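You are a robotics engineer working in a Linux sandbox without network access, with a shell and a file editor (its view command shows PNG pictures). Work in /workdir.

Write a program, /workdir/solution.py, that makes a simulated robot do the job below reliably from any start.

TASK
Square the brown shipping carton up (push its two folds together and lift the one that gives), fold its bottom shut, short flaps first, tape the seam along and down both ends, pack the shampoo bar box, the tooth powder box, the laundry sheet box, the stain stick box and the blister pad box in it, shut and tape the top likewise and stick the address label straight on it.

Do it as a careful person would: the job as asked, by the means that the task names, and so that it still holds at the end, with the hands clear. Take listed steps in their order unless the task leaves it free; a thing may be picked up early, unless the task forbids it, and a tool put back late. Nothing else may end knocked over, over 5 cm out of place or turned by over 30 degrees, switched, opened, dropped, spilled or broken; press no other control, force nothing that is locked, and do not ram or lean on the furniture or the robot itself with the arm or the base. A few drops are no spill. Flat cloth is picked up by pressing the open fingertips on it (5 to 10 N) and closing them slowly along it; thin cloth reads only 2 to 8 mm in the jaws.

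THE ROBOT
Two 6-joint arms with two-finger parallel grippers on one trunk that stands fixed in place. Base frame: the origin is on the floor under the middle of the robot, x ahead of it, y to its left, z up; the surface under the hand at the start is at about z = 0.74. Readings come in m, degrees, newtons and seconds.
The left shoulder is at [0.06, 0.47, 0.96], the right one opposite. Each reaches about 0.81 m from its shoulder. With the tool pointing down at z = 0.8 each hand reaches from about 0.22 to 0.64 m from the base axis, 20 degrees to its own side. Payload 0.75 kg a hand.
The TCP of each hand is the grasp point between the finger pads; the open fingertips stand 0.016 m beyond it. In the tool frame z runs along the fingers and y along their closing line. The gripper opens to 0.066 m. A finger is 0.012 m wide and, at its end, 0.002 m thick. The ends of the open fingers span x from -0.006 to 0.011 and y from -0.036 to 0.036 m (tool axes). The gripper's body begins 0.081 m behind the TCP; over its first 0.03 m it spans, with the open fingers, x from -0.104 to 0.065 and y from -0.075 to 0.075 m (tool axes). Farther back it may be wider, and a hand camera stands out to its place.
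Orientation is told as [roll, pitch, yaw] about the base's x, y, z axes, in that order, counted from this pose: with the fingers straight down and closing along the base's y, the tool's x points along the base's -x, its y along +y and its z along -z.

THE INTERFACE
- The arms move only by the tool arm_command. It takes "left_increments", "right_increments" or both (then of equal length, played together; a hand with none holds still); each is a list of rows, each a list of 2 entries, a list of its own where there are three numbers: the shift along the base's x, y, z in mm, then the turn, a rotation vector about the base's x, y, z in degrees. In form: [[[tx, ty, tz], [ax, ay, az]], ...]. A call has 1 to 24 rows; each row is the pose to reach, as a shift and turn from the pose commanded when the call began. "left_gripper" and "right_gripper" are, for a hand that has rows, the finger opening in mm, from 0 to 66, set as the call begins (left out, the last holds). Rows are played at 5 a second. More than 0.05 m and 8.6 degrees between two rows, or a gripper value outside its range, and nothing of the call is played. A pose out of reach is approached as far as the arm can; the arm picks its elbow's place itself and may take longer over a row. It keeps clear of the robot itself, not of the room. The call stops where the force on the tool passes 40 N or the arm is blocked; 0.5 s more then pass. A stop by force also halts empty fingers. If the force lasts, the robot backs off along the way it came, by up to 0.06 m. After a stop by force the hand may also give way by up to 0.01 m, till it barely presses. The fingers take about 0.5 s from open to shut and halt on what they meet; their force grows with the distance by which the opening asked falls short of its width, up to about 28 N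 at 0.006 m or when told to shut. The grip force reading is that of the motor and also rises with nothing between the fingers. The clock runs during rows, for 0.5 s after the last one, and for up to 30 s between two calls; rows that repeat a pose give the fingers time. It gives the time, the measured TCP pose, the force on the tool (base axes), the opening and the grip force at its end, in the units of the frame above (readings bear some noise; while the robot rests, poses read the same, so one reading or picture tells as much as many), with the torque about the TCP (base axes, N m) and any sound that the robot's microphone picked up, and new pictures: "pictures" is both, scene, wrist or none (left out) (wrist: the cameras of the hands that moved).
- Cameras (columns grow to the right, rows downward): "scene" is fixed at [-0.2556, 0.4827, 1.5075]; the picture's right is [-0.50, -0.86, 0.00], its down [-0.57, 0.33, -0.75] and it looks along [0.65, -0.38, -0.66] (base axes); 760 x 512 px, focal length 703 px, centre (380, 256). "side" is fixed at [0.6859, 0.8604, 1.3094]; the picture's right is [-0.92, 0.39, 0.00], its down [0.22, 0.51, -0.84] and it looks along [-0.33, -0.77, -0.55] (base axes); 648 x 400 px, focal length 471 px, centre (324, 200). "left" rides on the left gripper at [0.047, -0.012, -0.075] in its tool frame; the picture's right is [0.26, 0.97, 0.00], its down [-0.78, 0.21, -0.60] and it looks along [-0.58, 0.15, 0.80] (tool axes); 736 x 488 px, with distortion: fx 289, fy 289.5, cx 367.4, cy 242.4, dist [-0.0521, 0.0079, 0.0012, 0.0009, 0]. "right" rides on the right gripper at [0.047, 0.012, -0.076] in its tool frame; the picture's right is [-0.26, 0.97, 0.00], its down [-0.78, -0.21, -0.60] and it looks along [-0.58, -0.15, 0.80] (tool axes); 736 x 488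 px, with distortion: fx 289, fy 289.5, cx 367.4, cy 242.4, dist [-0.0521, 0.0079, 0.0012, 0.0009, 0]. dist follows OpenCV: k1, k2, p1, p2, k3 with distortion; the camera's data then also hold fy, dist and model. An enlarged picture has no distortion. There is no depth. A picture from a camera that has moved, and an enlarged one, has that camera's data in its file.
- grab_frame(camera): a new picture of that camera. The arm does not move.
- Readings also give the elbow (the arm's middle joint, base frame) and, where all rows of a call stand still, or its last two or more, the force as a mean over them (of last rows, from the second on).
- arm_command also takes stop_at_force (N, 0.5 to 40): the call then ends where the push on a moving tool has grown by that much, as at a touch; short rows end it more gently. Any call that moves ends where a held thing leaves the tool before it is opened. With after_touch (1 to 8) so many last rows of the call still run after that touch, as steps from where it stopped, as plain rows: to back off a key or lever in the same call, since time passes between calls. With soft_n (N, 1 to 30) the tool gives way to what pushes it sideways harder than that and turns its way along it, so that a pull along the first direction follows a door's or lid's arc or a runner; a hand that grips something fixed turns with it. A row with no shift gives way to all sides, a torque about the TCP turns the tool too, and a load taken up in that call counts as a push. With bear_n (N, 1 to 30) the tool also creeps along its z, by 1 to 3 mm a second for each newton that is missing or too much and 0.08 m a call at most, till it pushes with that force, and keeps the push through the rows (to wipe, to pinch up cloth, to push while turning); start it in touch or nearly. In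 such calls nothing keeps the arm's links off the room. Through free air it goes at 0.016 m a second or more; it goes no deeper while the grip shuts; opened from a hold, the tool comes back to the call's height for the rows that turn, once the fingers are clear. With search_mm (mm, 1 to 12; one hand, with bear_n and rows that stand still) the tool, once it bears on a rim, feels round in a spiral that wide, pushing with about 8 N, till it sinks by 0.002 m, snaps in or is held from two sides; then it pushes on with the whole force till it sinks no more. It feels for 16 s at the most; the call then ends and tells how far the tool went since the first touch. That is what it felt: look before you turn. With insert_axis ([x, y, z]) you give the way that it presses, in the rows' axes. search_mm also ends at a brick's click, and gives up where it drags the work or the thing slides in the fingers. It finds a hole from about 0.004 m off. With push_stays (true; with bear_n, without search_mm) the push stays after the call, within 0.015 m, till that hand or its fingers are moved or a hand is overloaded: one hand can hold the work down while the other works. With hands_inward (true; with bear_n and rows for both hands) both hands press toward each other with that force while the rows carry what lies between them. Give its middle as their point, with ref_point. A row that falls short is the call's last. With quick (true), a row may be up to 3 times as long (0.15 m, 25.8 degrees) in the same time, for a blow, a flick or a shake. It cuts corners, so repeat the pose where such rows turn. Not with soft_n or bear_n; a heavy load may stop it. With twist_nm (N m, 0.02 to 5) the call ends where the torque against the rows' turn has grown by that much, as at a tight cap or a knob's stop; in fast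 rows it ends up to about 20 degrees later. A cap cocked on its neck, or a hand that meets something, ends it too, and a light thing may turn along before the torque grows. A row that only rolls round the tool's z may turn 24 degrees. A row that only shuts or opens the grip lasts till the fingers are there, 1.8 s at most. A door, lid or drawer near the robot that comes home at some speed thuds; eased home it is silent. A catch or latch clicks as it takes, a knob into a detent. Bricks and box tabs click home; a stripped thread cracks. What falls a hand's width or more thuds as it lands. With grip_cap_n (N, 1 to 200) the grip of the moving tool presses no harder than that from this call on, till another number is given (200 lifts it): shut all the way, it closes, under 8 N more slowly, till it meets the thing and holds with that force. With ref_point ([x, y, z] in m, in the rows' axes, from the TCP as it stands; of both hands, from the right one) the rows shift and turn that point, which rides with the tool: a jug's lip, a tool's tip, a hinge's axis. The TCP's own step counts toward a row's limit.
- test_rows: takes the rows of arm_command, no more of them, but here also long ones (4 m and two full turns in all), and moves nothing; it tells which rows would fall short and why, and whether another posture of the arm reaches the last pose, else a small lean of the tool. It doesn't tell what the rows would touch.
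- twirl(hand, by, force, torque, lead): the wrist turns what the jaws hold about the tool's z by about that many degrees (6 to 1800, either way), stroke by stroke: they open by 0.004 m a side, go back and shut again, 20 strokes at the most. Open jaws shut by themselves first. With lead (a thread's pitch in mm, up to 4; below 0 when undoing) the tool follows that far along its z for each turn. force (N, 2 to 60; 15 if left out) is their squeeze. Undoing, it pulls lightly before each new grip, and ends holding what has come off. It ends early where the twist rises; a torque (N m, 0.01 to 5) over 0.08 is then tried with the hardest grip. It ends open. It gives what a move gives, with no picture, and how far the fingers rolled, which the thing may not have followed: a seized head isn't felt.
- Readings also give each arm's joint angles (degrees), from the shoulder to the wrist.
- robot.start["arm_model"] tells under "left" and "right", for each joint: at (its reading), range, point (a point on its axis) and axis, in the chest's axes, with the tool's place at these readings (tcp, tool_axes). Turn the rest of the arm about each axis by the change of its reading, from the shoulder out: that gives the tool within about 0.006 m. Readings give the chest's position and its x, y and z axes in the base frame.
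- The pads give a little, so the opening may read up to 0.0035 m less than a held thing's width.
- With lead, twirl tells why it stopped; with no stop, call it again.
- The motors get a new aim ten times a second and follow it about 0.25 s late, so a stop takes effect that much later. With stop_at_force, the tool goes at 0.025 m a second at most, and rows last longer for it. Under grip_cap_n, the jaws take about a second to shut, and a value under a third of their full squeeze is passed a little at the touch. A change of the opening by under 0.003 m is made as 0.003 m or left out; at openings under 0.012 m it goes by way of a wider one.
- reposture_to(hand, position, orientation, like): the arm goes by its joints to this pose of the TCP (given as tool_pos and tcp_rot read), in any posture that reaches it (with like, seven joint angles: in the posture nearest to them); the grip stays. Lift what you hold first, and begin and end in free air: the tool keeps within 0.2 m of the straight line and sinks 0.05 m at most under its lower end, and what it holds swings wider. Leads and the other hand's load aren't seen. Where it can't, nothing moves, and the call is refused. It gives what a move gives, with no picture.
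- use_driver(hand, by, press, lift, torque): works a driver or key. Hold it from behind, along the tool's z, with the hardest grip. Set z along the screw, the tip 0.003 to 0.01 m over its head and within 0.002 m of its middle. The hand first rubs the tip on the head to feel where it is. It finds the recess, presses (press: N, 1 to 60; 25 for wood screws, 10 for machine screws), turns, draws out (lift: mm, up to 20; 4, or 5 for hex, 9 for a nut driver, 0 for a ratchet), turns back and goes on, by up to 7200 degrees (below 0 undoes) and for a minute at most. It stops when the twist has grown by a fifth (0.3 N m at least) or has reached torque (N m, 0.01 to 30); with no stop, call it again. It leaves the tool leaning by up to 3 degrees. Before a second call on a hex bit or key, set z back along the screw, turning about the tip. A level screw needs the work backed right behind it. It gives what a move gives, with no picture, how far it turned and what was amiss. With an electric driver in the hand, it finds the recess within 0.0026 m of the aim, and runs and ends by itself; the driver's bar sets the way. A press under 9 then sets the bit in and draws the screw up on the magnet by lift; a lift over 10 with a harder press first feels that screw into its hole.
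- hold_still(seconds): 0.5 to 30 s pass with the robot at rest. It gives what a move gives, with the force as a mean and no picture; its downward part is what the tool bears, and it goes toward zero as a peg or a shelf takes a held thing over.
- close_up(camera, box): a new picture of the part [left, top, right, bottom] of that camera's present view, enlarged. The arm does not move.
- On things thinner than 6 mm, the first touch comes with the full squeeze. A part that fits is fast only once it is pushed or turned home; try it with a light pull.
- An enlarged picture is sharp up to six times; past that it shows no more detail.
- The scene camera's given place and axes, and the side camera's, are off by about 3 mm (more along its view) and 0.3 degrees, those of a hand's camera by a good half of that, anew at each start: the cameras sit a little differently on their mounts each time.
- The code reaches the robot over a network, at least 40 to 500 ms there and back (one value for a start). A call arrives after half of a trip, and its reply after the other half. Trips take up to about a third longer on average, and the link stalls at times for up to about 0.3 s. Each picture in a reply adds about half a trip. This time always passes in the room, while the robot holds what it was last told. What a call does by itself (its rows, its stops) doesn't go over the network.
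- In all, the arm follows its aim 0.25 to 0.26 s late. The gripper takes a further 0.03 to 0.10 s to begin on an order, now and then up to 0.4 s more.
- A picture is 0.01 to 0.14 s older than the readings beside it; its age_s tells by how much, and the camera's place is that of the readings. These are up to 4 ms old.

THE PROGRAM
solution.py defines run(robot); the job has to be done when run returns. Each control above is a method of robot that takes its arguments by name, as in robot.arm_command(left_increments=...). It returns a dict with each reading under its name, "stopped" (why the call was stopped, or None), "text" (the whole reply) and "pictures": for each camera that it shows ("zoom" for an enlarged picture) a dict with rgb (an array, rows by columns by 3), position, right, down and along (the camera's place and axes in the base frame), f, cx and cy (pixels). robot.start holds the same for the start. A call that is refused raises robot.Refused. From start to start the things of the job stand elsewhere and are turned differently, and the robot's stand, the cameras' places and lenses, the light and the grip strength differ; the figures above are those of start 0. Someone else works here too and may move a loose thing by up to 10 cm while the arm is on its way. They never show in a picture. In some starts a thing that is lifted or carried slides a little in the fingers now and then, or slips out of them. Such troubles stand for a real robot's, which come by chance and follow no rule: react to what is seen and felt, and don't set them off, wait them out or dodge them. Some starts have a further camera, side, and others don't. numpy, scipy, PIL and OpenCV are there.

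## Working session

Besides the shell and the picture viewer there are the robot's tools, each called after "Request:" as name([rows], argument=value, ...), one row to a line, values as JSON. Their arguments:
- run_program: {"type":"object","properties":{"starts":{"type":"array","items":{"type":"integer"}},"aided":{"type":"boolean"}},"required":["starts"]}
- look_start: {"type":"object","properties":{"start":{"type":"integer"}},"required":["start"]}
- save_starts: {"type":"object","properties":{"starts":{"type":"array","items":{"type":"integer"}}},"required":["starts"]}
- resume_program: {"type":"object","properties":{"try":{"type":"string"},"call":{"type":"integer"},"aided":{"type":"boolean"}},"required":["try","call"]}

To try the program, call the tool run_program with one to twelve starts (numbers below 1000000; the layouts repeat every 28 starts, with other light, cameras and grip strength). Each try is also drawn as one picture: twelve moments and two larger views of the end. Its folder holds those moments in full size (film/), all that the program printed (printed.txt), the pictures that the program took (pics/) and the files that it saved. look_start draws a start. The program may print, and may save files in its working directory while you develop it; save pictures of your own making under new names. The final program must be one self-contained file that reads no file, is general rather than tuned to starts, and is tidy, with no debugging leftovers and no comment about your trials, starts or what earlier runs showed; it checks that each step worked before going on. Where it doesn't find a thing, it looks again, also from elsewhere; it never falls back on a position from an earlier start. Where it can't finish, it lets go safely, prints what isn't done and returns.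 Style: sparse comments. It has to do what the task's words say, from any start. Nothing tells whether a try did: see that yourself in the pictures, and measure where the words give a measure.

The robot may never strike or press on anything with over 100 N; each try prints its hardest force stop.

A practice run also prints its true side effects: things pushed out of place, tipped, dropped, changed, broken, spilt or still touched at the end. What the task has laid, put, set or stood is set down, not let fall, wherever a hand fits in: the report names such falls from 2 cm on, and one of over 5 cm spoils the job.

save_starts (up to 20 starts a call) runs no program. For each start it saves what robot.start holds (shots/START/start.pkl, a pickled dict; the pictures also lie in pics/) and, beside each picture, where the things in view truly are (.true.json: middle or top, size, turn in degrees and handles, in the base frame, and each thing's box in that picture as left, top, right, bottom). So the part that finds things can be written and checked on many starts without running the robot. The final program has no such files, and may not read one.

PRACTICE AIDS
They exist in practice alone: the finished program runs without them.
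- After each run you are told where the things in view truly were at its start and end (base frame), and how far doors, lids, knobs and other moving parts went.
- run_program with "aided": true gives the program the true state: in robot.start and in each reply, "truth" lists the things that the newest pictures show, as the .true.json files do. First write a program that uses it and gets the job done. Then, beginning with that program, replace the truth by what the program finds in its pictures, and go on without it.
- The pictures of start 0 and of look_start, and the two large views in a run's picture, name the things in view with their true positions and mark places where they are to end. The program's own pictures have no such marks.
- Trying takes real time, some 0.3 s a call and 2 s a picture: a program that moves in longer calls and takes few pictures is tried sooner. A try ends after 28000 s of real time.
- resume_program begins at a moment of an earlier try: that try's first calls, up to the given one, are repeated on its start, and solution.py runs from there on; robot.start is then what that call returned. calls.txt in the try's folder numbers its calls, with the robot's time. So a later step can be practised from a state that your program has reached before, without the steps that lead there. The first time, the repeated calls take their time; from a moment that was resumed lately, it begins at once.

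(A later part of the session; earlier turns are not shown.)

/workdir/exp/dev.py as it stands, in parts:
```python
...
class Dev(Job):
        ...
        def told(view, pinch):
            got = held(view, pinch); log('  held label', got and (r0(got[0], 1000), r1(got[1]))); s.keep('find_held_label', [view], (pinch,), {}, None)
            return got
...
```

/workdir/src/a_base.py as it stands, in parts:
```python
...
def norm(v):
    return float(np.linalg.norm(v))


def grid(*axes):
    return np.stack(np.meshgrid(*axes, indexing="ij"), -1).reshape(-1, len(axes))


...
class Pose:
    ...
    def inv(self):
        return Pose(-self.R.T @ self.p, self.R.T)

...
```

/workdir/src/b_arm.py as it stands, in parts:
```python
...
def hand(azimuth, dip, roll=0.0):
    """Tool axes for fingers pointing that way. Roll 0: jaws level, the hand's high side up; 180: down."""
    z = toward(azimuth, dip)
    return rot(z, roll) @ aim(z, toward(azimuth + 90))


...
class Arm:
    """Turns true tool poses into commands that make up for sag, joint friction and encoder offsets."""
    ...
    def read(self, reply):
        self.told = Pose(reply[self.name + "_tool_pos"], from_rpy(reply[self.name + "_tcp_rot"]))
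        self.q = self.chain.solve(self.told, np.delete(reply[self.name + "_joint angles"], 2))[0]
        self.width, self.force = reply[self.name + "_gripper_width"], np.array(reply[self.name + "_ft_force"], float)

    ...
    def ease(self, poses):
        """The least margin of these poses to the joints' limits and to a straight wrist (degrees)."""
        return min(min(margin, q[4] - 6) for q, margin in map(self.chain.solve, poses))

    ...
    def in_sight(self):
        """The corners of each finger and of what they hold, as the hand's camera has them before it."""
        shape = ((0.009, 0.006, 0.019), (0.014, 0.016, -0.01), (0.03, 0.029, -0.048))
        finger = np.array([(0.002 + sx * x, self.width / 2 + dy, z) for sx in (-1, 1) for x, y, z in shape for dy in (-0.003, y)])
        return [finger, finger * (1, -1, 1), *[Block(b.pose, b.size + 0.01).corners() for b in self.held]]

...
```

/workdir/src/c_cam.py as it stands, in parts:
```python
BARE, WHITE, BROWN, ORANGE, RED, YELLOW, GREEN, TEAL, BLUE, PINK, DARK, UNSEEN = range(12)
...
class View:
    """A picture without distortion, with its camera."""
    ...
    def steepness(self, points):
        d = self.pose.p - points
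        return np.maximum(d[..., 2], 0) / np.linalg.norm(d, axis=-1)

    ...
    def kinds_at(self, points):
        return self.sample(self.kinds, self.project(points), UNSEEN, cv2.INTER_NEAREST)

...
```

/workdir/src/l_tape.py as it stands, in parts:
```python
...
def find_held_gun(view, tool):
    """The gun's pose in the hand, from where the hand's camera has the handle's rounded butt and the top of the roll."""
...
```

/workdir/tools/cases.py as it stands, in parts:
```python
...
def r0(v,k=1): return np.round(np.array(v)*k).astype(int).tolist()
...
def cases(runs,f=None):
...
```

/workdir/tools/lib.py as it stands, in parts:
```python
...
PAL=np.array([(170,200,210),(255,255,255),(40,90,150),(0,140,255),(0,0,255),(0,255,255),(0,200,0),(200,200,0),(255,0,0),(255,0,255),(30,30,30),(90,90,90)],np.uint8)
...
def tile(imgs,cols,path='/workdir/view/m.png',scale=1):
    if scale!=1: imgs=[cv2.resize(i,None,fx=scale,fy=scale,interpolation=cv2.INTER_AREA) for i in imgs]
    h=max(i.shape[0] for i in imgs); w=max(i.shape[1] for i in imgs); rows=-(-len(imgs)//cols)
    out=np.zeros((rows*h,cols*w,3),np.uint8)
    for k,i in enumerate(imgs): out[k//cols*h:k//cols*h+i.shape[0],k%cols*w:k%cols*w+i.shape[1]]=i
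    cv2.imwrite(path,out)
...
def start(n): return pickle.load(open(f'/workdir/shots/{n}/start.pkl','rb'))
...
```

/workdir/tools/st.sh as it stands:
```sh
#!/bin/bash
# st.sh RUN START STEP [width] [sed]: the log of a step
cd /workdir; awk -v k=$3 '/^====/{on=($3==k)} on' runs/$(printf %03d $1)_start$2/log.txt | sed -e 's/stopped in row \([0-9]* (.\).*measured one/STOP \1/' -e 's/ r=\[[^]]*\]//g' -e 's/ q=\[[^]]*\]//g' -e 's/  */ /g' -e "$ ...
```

View /workdir/view/m.png

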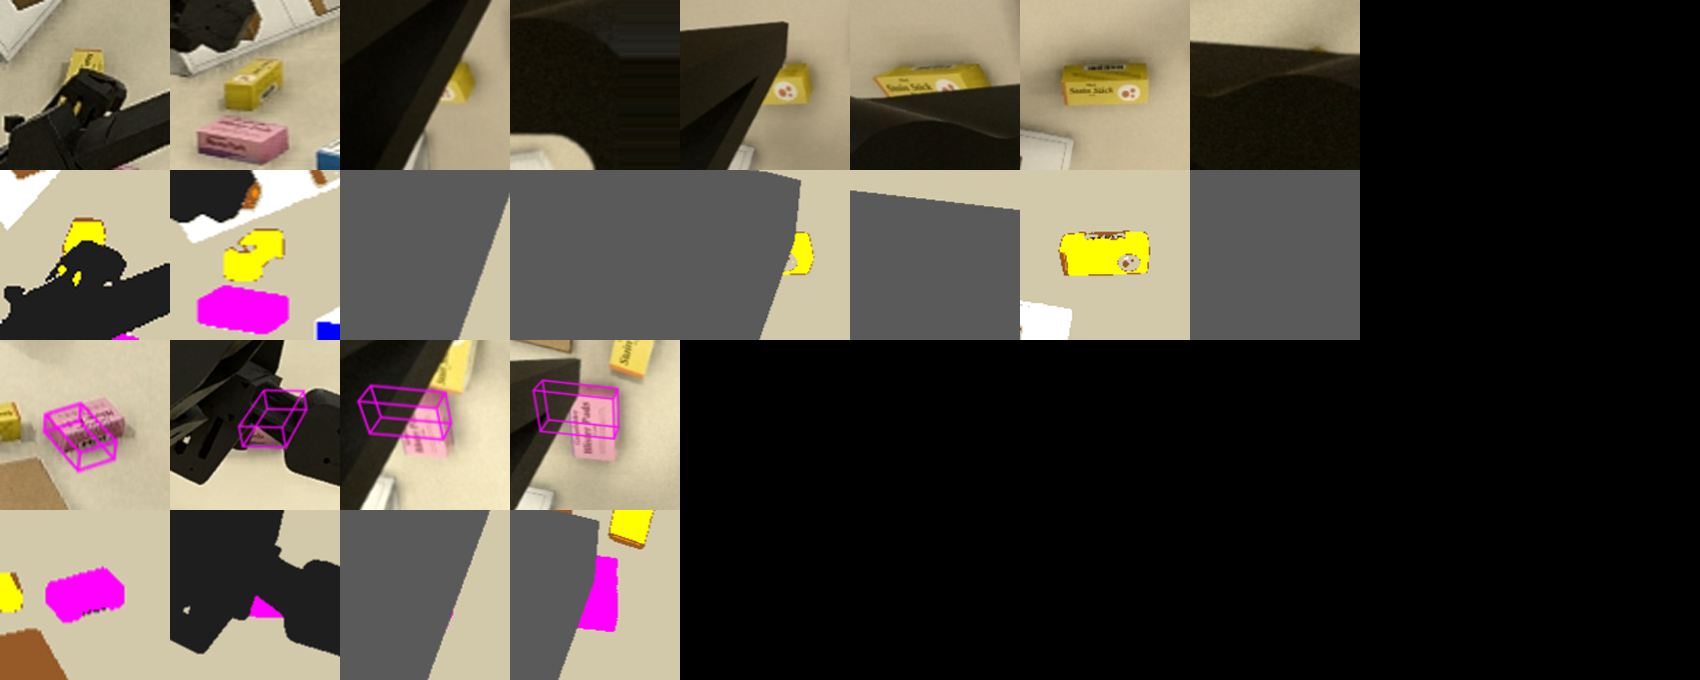

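```bash
cd /workdir; cat > /tmp/v.py <<'EOF'
exec(open('tools/lib.py').read())
st=start(0); arm=Arm('left',st); v=View(st['pictures']['left'],'left'); mount=arm.told.inv()@v.told
spots=grid(np.arange(0.24,0.75,0.02),np.arange(0.04,0.63,0.02),[0.76]); spots=spots[np.linalg.norm(spots[:,:2]-(0.06,0.47),axis=1)<0.72]
ring=grid((-0.045,0,0.045),(-0.045,0,0.045),[0])
def seen(x,y,yaw,dip=90,z=1.04):
    P=Pose((x,y,z),hand(yaw,dip))
    if arm.ease([P])<8: return None
    v.pose=P@mount; v.hidden=[P@p for p in arm.in_sight()]; v.__dict__.pop('kinds',None); v.__dict__['colours']=np.zeros(v.rgb.shape[:2],np.uint8)
    k=v.kinds_at((spots[:,None]+ring))
    return ((k!=UNSEEN).mean(1)>0.99)*(v.steepness(spots)>0.55)
def cov(L): 
    S=np.array([seen(*p) for p in L]); return [round(S[:k+1].any(0).mean(),2) for k in range(len(L))]
print('survey',cov([(0.3,0.36,0),(0.48,0.28,0),(0.48,0.5,0),(0.44,0.12,0)]))
print('boxes',cov([(0.33,0.33,0),(0.48,0.24,0),(0.46,0.48,0),(0.42,0.1,0)]))
C={}
for p in grid(np.arange(0.3,0.6,0.04),np.arange(0.16,0.55,0.06),range(-60,61,20),(90,75,60),(1.04,1.1)):
    s=seen(*p)
    if s is not None: C[tuple(np.round(p,2).tolist())]=s
K=list(C); M=np.array([C[k] for k in K]); print(len(K))
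o=np.argsort(-M.mean(1))[:5]; print([(K[i],round(M[i].mean(),2)) for i in o])
for i in o[:3]:
    L=[i]; 
    for _ in range(3):
        cnt=M[L].sum(0); L.append(np.argmax((M*(0.25**cnt)).sum(1)))
    print([K[j] for j in L],[round(M[L[:k+1]].any(0).mean(),2) for k in range(4)])
EOF
python -W ignore /tmp/v.py
```

```text
Traceback (most recent call last):
  File "/tmp/v.py", line 13, in <module>
    print('survey',cov([(0.3,0.36,0),(0.48,0.28,0),(0.48,0.5,0),(0.44,0.12,0)]))
                   ~~~^^^^^^^^^^^^^^^^^^^^^^^^^^^^^^^^^^^^^^^^^^^^^^^^^^^^^^^^^
  File "/tmp/v.py", line 12, in cov
    S=np.array([seen(*p) for p in L]); return [round(S[:k+1].any(0).mean(),2) for k in range(len(L))]
ValueError: setting an array element with a sequence. The requested array has an inhomogeneous shape after 1 dimensions. The detected shape was (4,) + inhomogeneous part.
```

```bash
cd /workdir; sed -i 's/def seen(x,y,yaw,dip=90,z=1.04):/def seen(x,y,yaw,dip=90,z=1.04,need=8):/; s/arm.ease(\[P\])<8/arm.ease([P])<need/; s/S=np.array(\[seen(\*p) for p in L\]);/S=np.array([seen(*p,need=-9) for p in L]); print([round(arm.ease([Pose((*p[:2],1.04),hand(0,90))])) for p in L]);/' /tmp/v.py; python -W ignore /tmp/v.py | sed 's/np.float64//g'
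```

```text
[41, 27, 36, 7]
survey [(0.36), (0.51), (0.56), (0.72)]
[41, 20, 38, 7]
boxes [(0.35), (0.52), (0.59), (0.74)]
2018
[((0.3, 0.16, 20.0, 60.0, 1.1), (0.53)), ((0.3, 0.52, -60.0, 60.0, 1.1), (0.52)), ((0.3, 0.46, -40.0, 60.0, 1.1), (0.52)), ((0.3, 0.46, -60.0, 60.0, 1.1), (0.52)), ((0.3, 0.4, -40.0, 60.0, 1.1), (0.52))]
[(0.3, 0.16, 20.0, 60.0, 1.1), (0.3, 0.52, -60.0, 60.0, 1.1), (0.3, 0.16, 0.0, 90.0, 1.1), (0.3, 0.4, -60.0, 90.0, 1.1)] [(0.53), (0.77), (0.9), (0.96)]
[(0.3, 0.52, -60.0, 60.0, 1.1), (0.3, 0.16, 0.0, 90.0, 1.1), (0.34, 0.22, 40.0, 60.0, 1.1), (0.3, 0.4, -60.0, 60.0, 1.1)] [(0.52), (0.79), (0.91), (0.99)]
[(0.3, 0.46, -40.0, 60.0, 1.1), (0.3, 0.16, -20.0, 90.0, 1.1), (0.38, 0.16, 40.0, 60.0, 1.1), (0.3, 0.16, 0.0, 90.0, 1.1)] [(0.52), (0.83), (0.91), (0.95)]
```

```bash
cd /workdir; tools/st.sh 73 161817 21 170 's/# .*||/||/; s/# .*//' | sed -n '1,32p' | cut -c1-130; cat > /tmp/v.py <<'EOF'
exec(open('tools/cases.py').read().split('if __name__')[0])
imgs=[]
for c in cases([(73,'161817')],'find_held_gun'):
    v=c['views']()[0]; got=find_held_gun(v,*c['a']); print(c['tag'],got and (r0(got.p,1000),round(np.degrees(np.arctan2(-got.R[0,0],got.R[2,0])))))
    if c['step']==21 and len(imgs)<6: imgs+=[v.rgb[...,::-1].copy(),PAL[v.colours]]
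for c in cases([(73,'82264')],'find_gun'):
    if c['step']==10:
        for v in c['views']()[::2]: imgs+=[v.rgb[...,::-1].copy(),PAL[v.kinds]]
        break
tile(imgs,4,scale=0.55)
EOF
python -W ignore /tmp/v.py
```

```text
==== [553] 21 tape the top's first half t=886 rt=2511
[554] see_gun:4 | r [303 -347 988] d=[0.9 0.4 -0.6] F=[-1 -1 -3] w=65.8 
 see find_gun [238, -392, 769]/-169
[559] take_gun:7 | r [305 -360 861] d=[0.8 -0.4 -0.2] F=[-4 -2 1] w=59.8 
[560] take_gun:8 | r [306 -361 825] d=[2.1 -1.2 -1.0] F=[2 0 3] w=59.8 
[561] take_gun:9 | r [303 -359 826] d=[-1.6 0.7 0.0] F=[6 2 -3] w=59.8 
 share take_gun 0.92
[563] take_gun:12 | r [302 -359 782] d=[-1.9 1.1 0.6] F=[1 1 4] w=59.8 
[564] take_gun:13 | r [302 -360 781] d=[-2.2 0.5 -0.1] F=[1 -2 2] w=21.7 
[565] take_gun:22 | r [120 -404 969] d=[3.1 0.8 -1.0] F=[12 5 -4] w=21.7 
[566] take_gun:26 | r [144 -400 1047] d=[-2.3 -0.8 -2.6] F=[-4 -1 -9] w=21.7 
[567] tape_half:10 | r [402 -237 1078] d=[-0.2 0.7 -0.4] F=[11 1 -4] w=21.7 
[568] see_grip:3 | r [402 -237 1078] d=[-0.1 0.8 -0.1] F=[9 1 -4] w=21.7 
 see find_held_gun NONE
[570] tape_seam:2 | r [391 -148 1028] d=[-1.1 0.2 -1.2] F=[1 -1 0] w=21.7 
[571] tape_seam:4 | r [390 -149 995] d=[-1.7 -1.2 -4.6] F=[1 0 0] w=21.7 
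[572] tape_seam:8 | r [393 -169 993] d=[-0.7 -1.3 -7.4] F=[10 4 -8] w=21.7 
[573] tape_seam:8 | r [392 -172 989] d=[-2.5 -1.6 -7.0] F=[4 1 -1] w=21.7 
[574] tape_seam:8 | r [404 -163 991] d=[-1.5 -1.9 -5.3] F=[-7 -3 -6] w=21.7 
[575] tape_seam:8 | r [381 -171 986] d=[-0.9 -1.9 -7.9] F=[10 4 -6] w=21.7 
[576] tape_seam:8 | r [394 -189 995] d=[-2.2 -1.3 -5.3] F=[-7 -2 -5] w=21.7 
[577] tape_seam:8 | r [395 -191 993] d=[-1.7 -0.1 -3.0] F=[1 1 -1] w=21.7 
[578] tape_seam:8 | r [407 -183 991] d=[-1.0 -1.9 -5.1] F=[-8 -3 -4] w=21.7 
[579] tape_seam:8 | r [383 -190 987] d=[-1.6 -1.4 -7.5] F=[10 4 -6] w=21.7 
[580] tape_seam:8 | r [398 -209 994] d=[-0.2 -1.8 -6.4] F=[-7 -2 -4] w=21.7 
[581] tape_seam:8 | r [398 -212 992] d=[-0.5 -1.0 -4.5] F=[0 0 -1] w=21.7 
[582] tape_seam:8 | r [409 -203 991] d=[-0.9 -2.1 -5.1] F=[-8 -4 -5] w=21.7 
[583] tape_seam:8 | r [386 -210 987] d=[-0.8 -0.8 -7.2] F=[9 3 -5] w=21.7 
[584] tape_seam:8 | r [399 -228 995] d=[-2.0 -0.7 -5.4] F=[-8 -1 -4] w=21.7 
[585] tape_seam:8 | r [399 -232 991] d=[-1.7 -1.6 -4.9] F=[0 0 -2] w=21.7 
[586] tape_seam:8 | r [411 -223 991] d=[-1.3 -1.9 -5.3] F=[-7 -3 -4] w=21.7 
[587] tape_seam:8 | r [387 -231 988] d=[-1.4 -1.8 -6.3] F=[10 4 -6] w=21.7 
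073/161817#45 s8 ([-25, 18, 81], 20)
073/161817#46 s8 ([-21, 18, 83], 18)
073/161817#52 s10 ([-25, 17, 79], 22)
073/161817#53 s10 ([-23, 17, 80], 20)
073/161817#90 s21 None
073/161817#91 s21 ([-36, 20, 85], 26)
073/161817#96 s21 ([-24, 17, 83], 21)
073/161817#97 s21 ([-22, 18, 85], 19)
073/161817#104 s23 ([-24, 17, 84], 20)
073/161817#105 s23 ([-22, 17, 85], 18)
```

View /workdir/view/m.png

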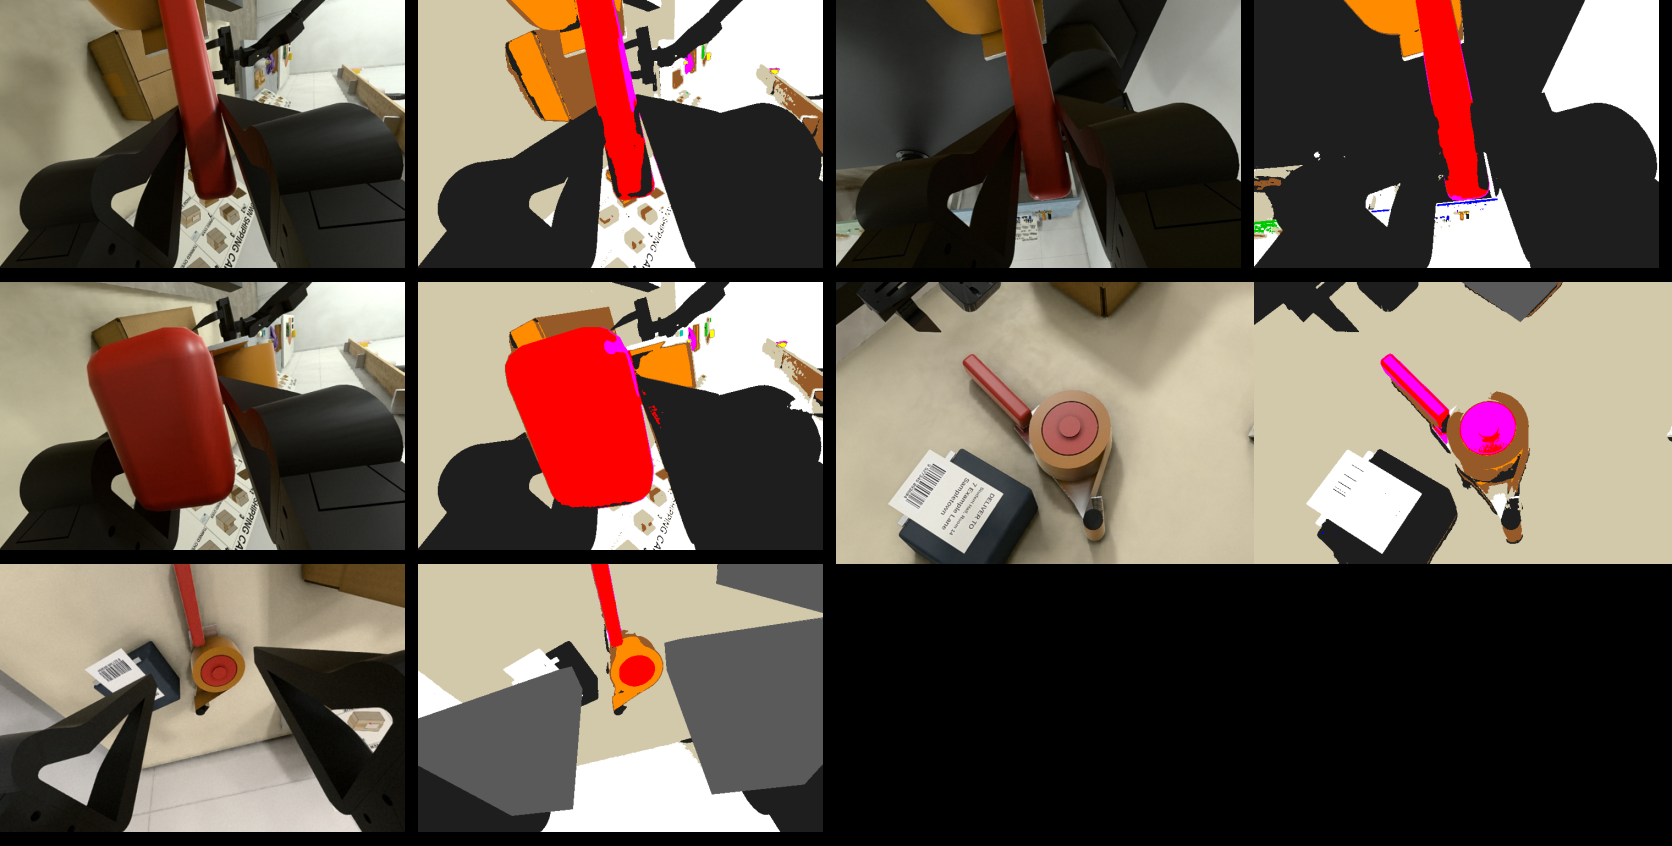

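```bash
cd /workdir; ls; wc -l src/*.py; cat build.sh; ls runs 2>/dev/null | tail -5
```

```text
__pycache__
build.sh
exp
old
pics
runs
shots
solution.py
src
start0
tools
view
   130 src/a_base.py
   190 src/b_arm.py
    91 src/c_cam.py
   121 src/d_robot.py
   143 src/e_fit.py
   165 src/f_things.py
    72 src/f_things2.py
    68 src/g_calib.py
   136 src/h_watch.py
   175 src/i_boxes.py
   201 src/j_square.py
    82 src/k_fold.py
   214 src/l_tape.py
    68 src/m_turn.py
   159 src/n_pack.py
   103 src/o_job.py
  2118 total
#!/bin/bash
# usage: build.sh exp/file.py  (dev build)
cd /workdir; for f in src/*.py exp/dev.py "$@"; do cat $f; echo; echo; done > solution.py; python3 -m py_compile solution.py
073_start668756
073_start82264
073_start827694
073_start863277
073_start937190
```

```bash
cd /workdir; cat src/a_base.py src/b_arm.py src/c_cam.py src/d_robot.py
```

```text
"""Erects a flat carton, tapes its bottom, packs five boxes, tapes its top and labels it."""
from contextlib import suppress
from functools import cached_property, partial
from itertools import cycle, islice

import cv2
import numpy as np
from scipy.spatial import cKDTree
from scipy.spatial.transform import Rotation

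X, Y, Z = np.eye(3)
TOOL0 = np.diag([-1.0, 1.0, -1.0])
HANDS = ("left", "right")
TABLE = 0.74


def vec(*a):
    return np.array(a, float)


def unit(v):
    v = np.asarray(v, float)
    return v / (np.linalg.norm(v) + 1e-12)


def norm(v):
    return float(np.linalg.norm(v))


def grid(*axes):
    return np.stack(np.meshgrid(*axes, indexing="ij"), -1).reshape(-1, len(axes))


def sincos(degrees):
    return np.sin(np.radians(degrees)), np.cos(np.radians(degrees))


def rot(axis, degrees):
    return from_rotvec(unit(axis) * degrees)


def rotvec(R):
    return Rotation.from_matrix(R).as_rotvec(degrees=True)


def from_rotvec(v):
    return cv2.Rodrigues(np.radians(np.array(v, float)))[0]


def wrap(a, period=360.0):
    return (a + period / 2) % period - period / 2


def heading(v):
    return float(np.degrees(np.arctan2(v[1], v[0])))


def toward(azimuth, dip=0.0):
    a, d = np.radians([azimuth, dip])
    return vec(np.cos(a) * np.cos(d), np.sin(a) * np.cos(d), -np.sin(d))


class Pose:
    def __init__(self, p, R=None):
        self.p = np.array(p, float)
        self.R = np.eye(3) if R is None else np.array(R, float)

    @property
    def yaw(self):
        return heading(self.R[:, 0])

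    def __matmul__(self, o):
        if isinstance(o, Pose):
            return Pose(self.p + self.R @ o.p, self.R @ o.R)
        return np.asarray(o, float) @ self.R.T + self.p

    def inv(self):
        return Pose(-self.R.T @ self.p, self.R.T)

    def moved(self, d):
        return Pose(self.p + d, self.R)

    def turned(self, axis, degrees, about=None):
        R = rot(axis, degrees)
        c = self.p if about is None else np.asarray(about, float)
        return Pose(c + R @ (self.p - c), R @ self.R)

    def blend(self, o, s):
        return Pose(self.p + s * (o.p - self.p), from_rotvec(s * rotvec(o.R @ self.R.T)) @ self.R)

    def gap(self, o):
        return norm(o.p - self.p), norm(rotvec(o.R @ self.R.T))


def level(x, y, z, yaw):
    return Pose((x, y, z), rot(Z, yaw))


def aim(fingers, closing):
    """Tool axes with z along `fingers` and y as near to `closing` as can be."""
    z = unit(fingers)
    y = unit(np.asarray(closing, float) - z * np.dot(closing, z))
    return np.column_stack([np.cross(y, z), y, z])


def from_rpy(rpy):
    return Rotation.from_euler("xyz", rpy, degrees=True).as_matrix() @ TOOL0


def to_rpy(R):
    return Rotation.from_matrix(R @ TOOL0).as_euler("xyz", degrees=True)


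class Block:
    """A cuboid."""

    CORNERS = grid(*[(-0.5, 0.5)] * 3)

    def __init__(self, pose, size):
        self.pose, self.size = pose if isinstance(pose, Pose) else Pose(pose), np.array(size, float)

    def at(self, frame):
        return Block(frame @ self.pose, self.size)

    def distance(self, points):
        d = np.abs((points - self.pose.p) @ self.pose.R) - self.size / 2
        return np.linalg.norm(np.maximum(d, 0), axis=-1) + np.minimum(d.max(-1), 0)

    def corners(self):
        return self.pose @ (self.CORNERS * self.size)
class Chain:
    """One arm's kinematics, taken from the robot's own description."""

    def __init__(self, model, chest):
        keep = [0, 1, 3, 4, 5, 6]
        self.at = np.array(model["at"])[keep]
        self.range = np.array(model["range"])[keep]
        self.point = np.array(model["point"])[keep] + chest
        self.axis = np.array([unit(a) for a in np.array(model["axis"])[keep]])
        self.tool = Pose(np.array(model["tcp"]) + chest, Rotation.from_matrix(np.array(model["tool_axes"]).T).as_matrix())
        self.shoulder, elbow, wrist = self.point[1], self.point[2], self.point[4]
        self.upper, self.fore, self.hand = norm(elbow - self.shoulder), norm(wrist - elbow), norm(self.tool.p - wrist)
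        self.side = self.axis[0][2]
        self.crank = np.degrees(np.arccos((elbow - self.shoulder)[2] / self.upper))
        self.crank *= np.sign(np.dot(elbow - self.shoulder, toward(self.side * self.at[0])))
        self.crank -= self.at[1]

    def solve(self, pose, near=None):
        """Joint angles for a tool pose and their margin to the limits (degrees; below 0: out of reach)."""
        w = pose.p - self.hand * pose.R[:, 2] - self.shoulder
        azimuth, d = heading(w), norm(w)
        c = (d * d - self.upper ** 2 - self.fore ** 2) / (2 * self.upper * self.fore)
        bend = np.degrees(np.arccos(np.clip(c, -1, 0.99)))
        lean = np.degrees(np.arctan2(np.hypot(w[0], w[1]), w[2]))
        lean -= np.degrees(np.arctan2(self.fore * np.sin(np.radians(bend)), self.upper + self.fore * np.cos(np.radians(bend))))
        local = (rot(Z, azimuth) @ rot(Y, lean + bend)).T @ pose.R
        b = np.degrees(np.arccos(np.clip(local[2, 2], -1, 1)))
        a = heading(local[:, 2])
        if near is not None and b < 1.5:
            a, b = self.side * near[3], b * np.cos(np.radians(a - self.side * near[3]))
        best = None
        for roll, pitch in ((a, b), (wrap(a + 180), -b)):
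            spin = heading(((rot(Z, roll) @ rot(Y, pitch)).T @ local)[:, 0])
            q = vec(self.side * azimuth, lean - self.crank, bend + self.crank, self.side * roll, pitch, self.side * spin)
            if near is not None:
                q[[3, 5]] = near[[3, 5]] + wrap(q[[3, 5]] - near[[3, 5]])
            cost = -pitch if near is None else np.abs(q - near)[3:].sum()
            if best is None or cost < best[0]:
                best = cost, q
        q = best[1]
        margin = min((q - self.range[:, 0]).min(), (self.range[:, 1] - q).min(), (self.upper + self.fore - d) * 400)
        return q, margin

    def links(self, q):
        """A point and the axis of each joint, and the tool pose."""
        p, R, points, axes = vec(0, 0, 0), np.eye(3), [], []
        for k in range(6):
            points.append(p + R @ self.point[k])
            axes.append(R @ self.axis[k])
            R = R @ rot(self.axis[k], q[k] - self.at[k])
            p = points[k] - R @ self.point[k]
        return np.array(points), np.array(axes), Pose(p, R) @ self.tool

    def forward(self, q):
        return self.links(q)[2]

    def jacobian(self, q):
        points, axes, tool = self.links(q)
        return np.vstack([np.cross(axes, tool.p - points).T, axes.T])

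    def torques(self, q, loads=()):
        """Joint torques of the arm's own weight and of loads (force, place in the tool frame)."""
        points, axes, tool = self.links(q)
        forces = [(1, -7.8 * Z, (points[1] + points[2]) / 2), (2, -8.8 * Z, (points[2] + points[4]) / 2), (5, -7.8 * Z, tool @ vec(0, 0, -0.1))]
        forces += [(5, f, tool @ p) for f, p in loads]
        return sum((np.cross(p - points, f) * axes).sum(1) * (np.arange(6) <= last) for last, f, p in forces)


BODY = np.vstack([grid((-0.018, 0.018), np.linspace(-0.076, 0.076, 5), (-0.075, -0.1)), grid([-0.104], (-0.022, 0.022), [-0.095]),
                  grid([-0.113], (-0.022, 0.022), [-0.118]), grid([-0.075], (-0.022, 0.022), (-0.09, -0.138)),
                  grid([0.064], (-0.022, 0.022), (-0.072, -0.095)), grid((-0.035, 0.035), (-0.035, 0.035), (-0.15, -0.21))])
PLATFORM = Block((-0.2, 0, 0.44), (0.76, 1.6, 0.8))


def fingers(jaws):
    shape = ((0.006, 0.002, 0.016), (0.011, 0.012, -0.01), (0.02, 0.022, -0.035))
    return np.array([(0.002 + sx * x, sy * (jaws / 2 + y), z) for sy in (-1, 1) for sx in (-1, 1) for x, y, z in shape])


def hand(azimuth, dip, roll=0.0):
    """Tool axes for fingers pointing that way. Roll 0: jaws level, the hand's high side up; 180: down."""
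    z = toward(azimuth, dip)
    return rot(z, roll) @ aim(z, toward(azimuth + 90))


def tip_at(p, R, x=0.0025, y=0.0):
    return Pose(p - R @ vec(x, y, 0.016), R)


class Arm:
    """Turns true tool poses into commands that make up for sag, joint friction and encoder offsets."""

    FRICTION = vec(0.15, 0.22, 0.33, 0.22, 0.18, 0.14)
    LOADED_FRICTION = vec(0, 0.08, 0.02, 0, 0, 0)
    SAG = vec(0.85, 0.15, 0.14, 0.62, 0.35, 1.0)
    FLEX = vec(0, 0.03, 0.1, 0.5, 0.1, 0)

    def __init__(self, name, start):
        self.name = name
        self.chain = Chain(start["arm_model"][name], np.array(start["chest position"], float))
        self.foot = Block(self.chain.shoulder - 0.07 * Z, (0.2, 0.16, 0.12))
        self.offset, self.drift, self.bias, self.way = np.zeros((4, 6))
        self.push, self.point = vec(0, 0, 0), vec(0, 0, 0.016)
        self.empty()
        self.read(start)
        self.resume()

    def read(self, reply):
        self.told = Pose(reply[self.name + "_tool_pos"], from_rpy(reply[self.name + "_tcp_rot"]))
        self.q = self.chain.solve(self.told, np.delete(reply[self.name + "_joint angles"], 2))[0]
        self.width, self.force = reply[self.name + "_gripper_width"], np.array(reply[self.name + "_ft_force"], float)

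    def empty(self):
        self.cargo, self.load, self.held = None, [], []

    def strain(self, q):
        return self.chain.torques(q, self.load + [(-self.push, self.point)])

    def true_joints(self, q):
        return q + self.offset + self.FLEX * self.strain(q)

    @property
    def pose(self):
        return self.chain.forward(self.true_joints(self.q))

    def let_be(self):
        """Take the place where the tool stands as its goal."""
        self.goal, self.aim = self.pose, self.q.copy()

    def resume(self):
        """Start anew from the command that holds the arm where it is."""
        self.let_be()
        self.sent, self.unsure = self.chain.forward(self.q - self.SAG * self.strain(self.q) - self.drift), True

    def make_sure(self):
        """That command is known only to within the joints' friction. The first free move shows the rest."""
        if self.unsure:
            meant = self.chain.forward(self.aim)
            self.sent, self.unsure = Pose(self.sent.p + self.told.p - meant.p, self.told.R @ meant.R.T @ self.sent.R), False

    def command(self, pose):
        q = self.chain.solve(pose, self.aim + self.offset)[0] - self.offset
        weight = self.strain(q)
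        q -= self.FLEX * weight
        step = q - self.aim
        self.way = np.clip(self.way + step / 0.04, -1, 1)
        self.bias *= np.exp(-np.abs(step).max() / 40)
        self.goal, self.aim = pose, q
        band = self.FRICTION + self.LOADED_FRICTION * np.abs(weight)
        low, high = self.chain.range.T
        return self.chain.forward(np.clip(q - self.SAG * weight + band * self.way - self.drift - self.bias, low + 1, high - 1))

    def learn(self):
        """Put what the free arm is off by down to the model."""
        off = np.clip(self.q - self.aim, -1, 1)
        self.drift, self.bias = np.clip(self.drift + 0.35 * off, -1, 1), np.clip(self.bias + 0.65 * off, -1, 1)
        self.aim = self.q.copy()

    def ease(self, poses):
        """The least margin of these poses to the joints' limits and to a straight wrist (degrees)."""
        return min(min(margin, q[4] - 6) for q, margin in map(self.chain.solve, poses))

    def drawn_in(self, pose, margin=4):
        """The pose, brought toward the shoulder as far as it takes to reach it."""
        way = unit((self.chain.shoulder - pose.p) * (1, 1, 0))
        return next((p for p in (pose.moved(d * way) for d in np.arange(0, 0.2, 0.01)) if self.chain.solve(p)[1] > margin), pose)

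    def in_sight(self):
        """The corners of each finger and of what they hold, as the hand's camera has them before it."""
        shape = ((0.009, 0.006, 0.019), (0.014, 0.016, -0.01), (0.03, 0.029, -0.048))
        finger = np.array([(0.002 + sx * x, self.width / 2 + dy, z) for sx in (-1, 1) for x, y, z in shape for dy in (-0.003, y)])
        return [finger, finger * (1, -1, 1), *[Block(b.pose, b.size + 0.01).corners() for b in self.held]]

    def room(self, pose, jaws, blocks):
        """How far the hand, its load and the forearm stay from the blocks (m), and the joints from their limits (degrees)."""
        q, margin = self.chain.solve(pose)
        if margin < 0:
            return 0, margin
        joints = self.chain.links(q)[0]
        points = np.vstack([np.linspace(joints[4], joints[2], 6), pose @ np.vstack([BODY, fingers(jaws), *[b.corners() for b in self.held]])])
        gaps = np.min([b.distance(points) for b in [*blocks, PLATFORM, self.foot]], 0)
        return min(gaps[:6].min() - 0.04, gaps[6:].min(), points[6:6 + len(BODY), 2].min() - TABLE), min(margin, q[4] - 6)

    @property
    def tip(self):
        return self.pose @ self.point

    @property
    def lag(self):
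        return self.goal.p - self.pose.p
BARE, WHITE, BROWN, ORANGE, RED, YELLOW, GREEN, TEAL, BLUE, PINK, DARK, UNSEEN = range(12)
TABLE_COLOUR = vec(204, 188, 157)


def hue_chart():
    """The colour class by log(red / green) and log(blue / green), counted from the bare table's."""
    lines = [((0, 0), (0.015, -0.07)), ((-0.05, 0.12), (-0.1, 0.17)), ((0.15, -0.22), (0.22, -0.56)), ((0.33, -0.7), (0.45, -2.9)),
             ((0.75, -0.1), (1.4, -1.1)), ((0.04, -0.4), (0.12, -2.9)), ((-0.24, -0.07), (-1, -0.85)), ((-0.32, 0.13), (-1.9, 0.1)),
             ((-0.24, 0.3), (-1.2, 0.7)), ((0.2, 0.18), (0.5, 0.3))]
    tree = cKDTree(np.vstack([np.linspace(a, b, 60) for a, b in lines]))
    return (tree.query(grid(np.arange(-200, 200), np.arange(-300, 100)) / 100)[1] // 60).astype(np.uint8).reshape(400, 400)


HUES = hue_chart()


def weigh(*pairs):
    """Per colour class: how much it speaks for a thing or against it."""
    weights = np.zeros(12, np.float32)
    for kinds, weight in pairs:
        weights[np.array(kinds)] = weight
    return weights


class View:
    """A picture without distortion, with its camera."""

    def __init__(self, picture, name):
        self.name, self.rgb = name, np.asarray(picture["rgb"])
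        self.told = Pose(picture["position"], Rotation.from_matrix(np.column_stack([picture[k] for k in ("right", "down", "along")])).as_matrix())
        self.f, self.c = vec(picture["f"], picture.get("fy", picture["f"])), vec(picture["cx"], picture["cy"])
        self.size = vec(self.rgb.shape[1], self.rgb.shape[0])
        self.pose, self.slack, self.table, self.hidden = self.told, 5, TABLE_COLOUR, []
        if np.any(picture.get("dist")):
            K = np.array([[self.f[0], 0, self.c[0]], [0, self.f[1], self.c[1]], [0, 0, 1]])
            self.rgb = cv2.undistort(self.rgb, K, np.array(picture["dist"], float))

    def depth(self, points):
        return (points - self.pose.p) @ self.pose.R[:, 2]

    def steepness(self, points):
        d = self.pose.p - points
        return np.maximum(d[..., 2], 0) / np.linalg.norm(d, axis=-1)

    def project(self, points, pose=None):
        pose = pose or self.pose
        p = (np.asarray(points, float) - pose.p) @ pose.R
        return np.clip(p[..., :2] / np.maximum(p[..., 2:], 1e-4), -9, 9) * self.f + self.c

    def sample(self, image, pixels, outside=0, how=cv2.INTER_LINEAR):
        px = np.asarray(pixels, np.float32)
        flat = px.reshape(-1, px.shape[-2], 2)
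        got = cv2.remap(image, flat[..., 0], flat[..., 1], how, borderMode=cv2.BORDER_CONSTANT, borderValue=outside)
        return got.reshape(px.shape[:-1] + image.shape[2:])

    def kinds_at(self, points):
        return self.sample(self.kinds, self.project(points), UNSEEN, cv2.INTER_NEAREST)

    @cached_property
    def logs(self):
        return np.log(cv2.GaussianBlur(self.rgb.astype(np.float32), (0, 0), 0.6) + 4)

    @cached_property
    def colours(self):
        f = self.logs - np.log(self.table + 4).astype(np.float32)
        a, b = (np.clip(100 * (f[..., k] - f[..., 1]) + zero + 0.5, 0, 399).astype(int) for k, zero in ((0, 200), (2, 300)))
        kinds = HUES[a, b]
        dimmest = vec(-0.85, -0.7, -1.2, -1.2, -1.2, -1.1, -1.3, -1.1, -0.85, -1.1)
        return np.where(f.max(2) < dimmest[kinds], np.uint8(DARK), kinds)

    @cached_property
    def kinds(self):
        kinds = self.colours.copy()
        for points in self.hidden:
            cv2.fillConvexPoly(kinds, cv2.convexHull(self.project(points).astype(np.int32)), UNSEEN)
        return kinds


def table_colour(views):
    """The commonest pale colour on the table's plane."""
    spots = grid(np.arange(0.3, 0.66, 0.01), np.arange(-0.6, 0.6, 0.01), [TABLE])
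    f = np.vstack([v.sample(v.logs, v.project(spots)) for v in views])
    hue = f[:, [0, 2]] - f[:, 1:2]
    if np.sum(f[:, 1] > np.log(254)) > 0.1 * np.sum(f[:, 1] > 4.5):
        return 1.5 * TABLE_COLOUR
    pale = (f[:, 1] > 4.5) & (np.abs(hue - (0.07, -0.19)) < (0.11, 0.12)).all(1)
    if pale.sum() < 30:
        return views[0].table
    f, hue = f[pale], hue[pale]
    crowd = cKDTree(hue).query_ball_point(hue[::7], 0.02, return_length=True)
    return np.exp(np.median(f[np.abs(hue - hue[::7][crowd.argmax()]).max(1) < 0.03], 0)) - 4
class Trouble(Exception):
    """A step did not work."""


def each(value):
    return dict.fromkeys(HANDS, value)


class Machine:
    """Moves both arms."""

    def __init__(self, robot):
        self.robot = robot
        self.arms = {name: Arm(name, robot.start) for name in HANDS}
        self.left, self.right = self.arms.values()
        self.stopped, self.rips = None, 0

    def obstacles(self):
        return []

    def touch_with(self, left, right=None):
        self.left.point, self.right.point = vec(*left), vec(*(right or left))

    def move(self, left=None, right=None, speed=0.15, turn=37.0, grip=None, push=None, rest=0, may_stop=False, **options):
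        """Take the hands along their poses, leg by leg in step (m/s, degrees/s). By hand: grip in mm, push in N at the end."""
        grip = dict(grip or {})
        push = {name: (self.arms[name].push, np.zeros(3) + force) for name, force in (push or {}).items()}
        paths = {name: [] for name in [*grip, *push]}
        paths.update({name: [p] if isinstance(p, Pose) else list(p) for name, p in zip(HANDS, (left, right)) if p is not None})
        legs = max(1, *map(len, paths.values()))
        for name, path in paths.items():
            path.insert(0, self.arms[name].goal)
            path += [path[-1]] * (legs + 1 - len(path))
        gaps = np.array([[path[k].gap(path[k + 1]) for k in range(legs)] for path in paths.values()])
        marks = np.r_[0, np.cumsum((gaps / (0.2 * vec(speed, turn))).max((0, 2)) + 1e-6)]
        marks *= max([1] + [norm(b - a) / 3 / marks[-1] for a, b in push.values()])
        tail = min(0.25 * marks[-1], 0.3) if marks[-1] > 0.5 else 0
        times = np.linspace(0, marks[-1] - tail, int(np.ceil(marks[-1] - tail - 1e-3)) + 1)[1:].tolist()
        times += [marks[-1]] * (rest + (tail > 0 or not times))
        arms = [self.arms[name] for name in paths]
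        rows = [[arm.sent for arm in arms]]
        for time in times:
            s = np.interp(time, marks, np.arange(legs + 1))
            k = min(int(s), legs - 1)
            for name, (old, new) in push.items():
                self.arms[name].push = old + (new - old) * time / marks[-1]
            last, row = rows[-1], [arm.command(paths[arm.name][k].blend(paths[arm.name][k + 1], s - k)) for arm in arms]
            parts = int(max((a.gap(b) / vec(0.048, 8.4)).max() for a, b in zip(last, row))) + 1
            rows += [[a.blend(b, (n + 1) / parts) for a, b in zip(last, row)] for n in range(parts)]
        for first in range(1, len(rows), 24):
            call = dict(options)
            for arm, poses in zip(arms, zip(*rows[first:first + 24])):
                call[arm.name + "_increments"] = [[(1000 * (p.p - arm.sent.p)).tolist(), rotvec(p.R @ arm.sent.R.T).tolist()] for p in poses]
                arm.sent = poses[-1]
                if arm.name in grip:
                    call[arm.name + "_gripper"] = float(grip.pop(arm.name))
            reply = self.robot.arm_command(**call)
            self.stopped = reply.get("stopped") or ("out of reach" if "out of reach" in reply["text"] else None)
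            self.rips += "rip" in str(reply.get("heard"))
            for arm in self.arms.values():
                arm.read(reply)
                if self.stopped:
                    arm.push = vec(0, 0, 0)
                    arm.resume()
            if self.stopped and may_stop:
                return False
            if self.stopped:
                raise Trouble(f"the arms were stopped: {self.stopped}")
        return True

    def both(self, pairs, **options):
        """Move both hands at the card. It may slip off a finger on the way."""
        for _ in range(2):
            if self.move(*zip(*pairs), may_stop=True, **options):
                return
            if "left the tool" not in self.stopped:
                raise Trouble(f"the arms were stopped: {self.stopped}")
            pairs = pairs[-1:]
        self.move(*zip(*pairs), **options)

    def settle(self, *arms, within=0.0008, tries=1):
        """Bring free hands exactly to their goals."""
        for _ in range(tries):
            off = [arm for arm in arms if norm(arm.lag) > within]
            for arm in off:
                if norm(arm.lag) > 0.018:
                    raise Trouble(f"something is in the {arm.name} hand's way")
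                arm.learn()
            if off:
                self.move(**{arm.name: arm.goal for arm in off})

    def feel(self, *arms, first=0.006, reach=0.02, step=0.003):
        """Step the hands down until each is held up."""
        free = {arm: (arm.goal, arm.tip[2]) for arm in arms}
        for far in np.arange(first, reach + step / 2, step):
            self.move(**{arm.name: pose.moved(-far * Z) for arm, (pose, _) in free.items()}, speed=0.025)
            free = {arm: start for arm, start in free.items() if far - (start[1] - arm.tip[2]) < 0.0025}
            if not free:
                return True
        return False

    def route(self, arm, goal):
        """The way by the joints to a pose or to joint angles, arched over what is in the way."""
        here = arm.chain.solve(arm.goal, arm.aim + arm.offset)[0]
        there = arm.chain.solve(goal)[0] if isinstance(goal, Pose) else goal
        steps, blocks, arches = np.linspace(0, 1, 25), self.obstacles(), []
        path = [arm.chain.forward(here + s * (there - here)) for s in steps]
        path = [p.moved(max(0, min(path[0].p[2], path[-1].p[2]) - p.p[2]) * Z) for p in path]
        need = min(0.025, *(arm.room(p, arm.width, blocks)[0] - 0.002 for p in (path[0], path[-1])))
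        for height in np.arange(0, 0.2, 0.04):
            arch = [p.moved(height * min(1, 5 * s, 5 - 5 * s) * Z) for p, s in zip(path, steps)]
            arches.append((min(arm.room(p, arm.width, blocks)[0] for p in arch[1:-1]) - 0.02 * height, arch))
            if arches[-1][0] + 0.02 * height >= need:
                break
        return max(arches, key=lambda a: a[0])[1][1:]

    def swing(self, left=None, right=None, **options):
        paths = {name: self.route(self.arms[name], goal) for name, goal in zip(HANDS, (left, right)) if goal is not None}
        self.move(**paths, **{"speed": 0.2, **options})
        for name in paths:
            self.arms[name].make_sure()
```

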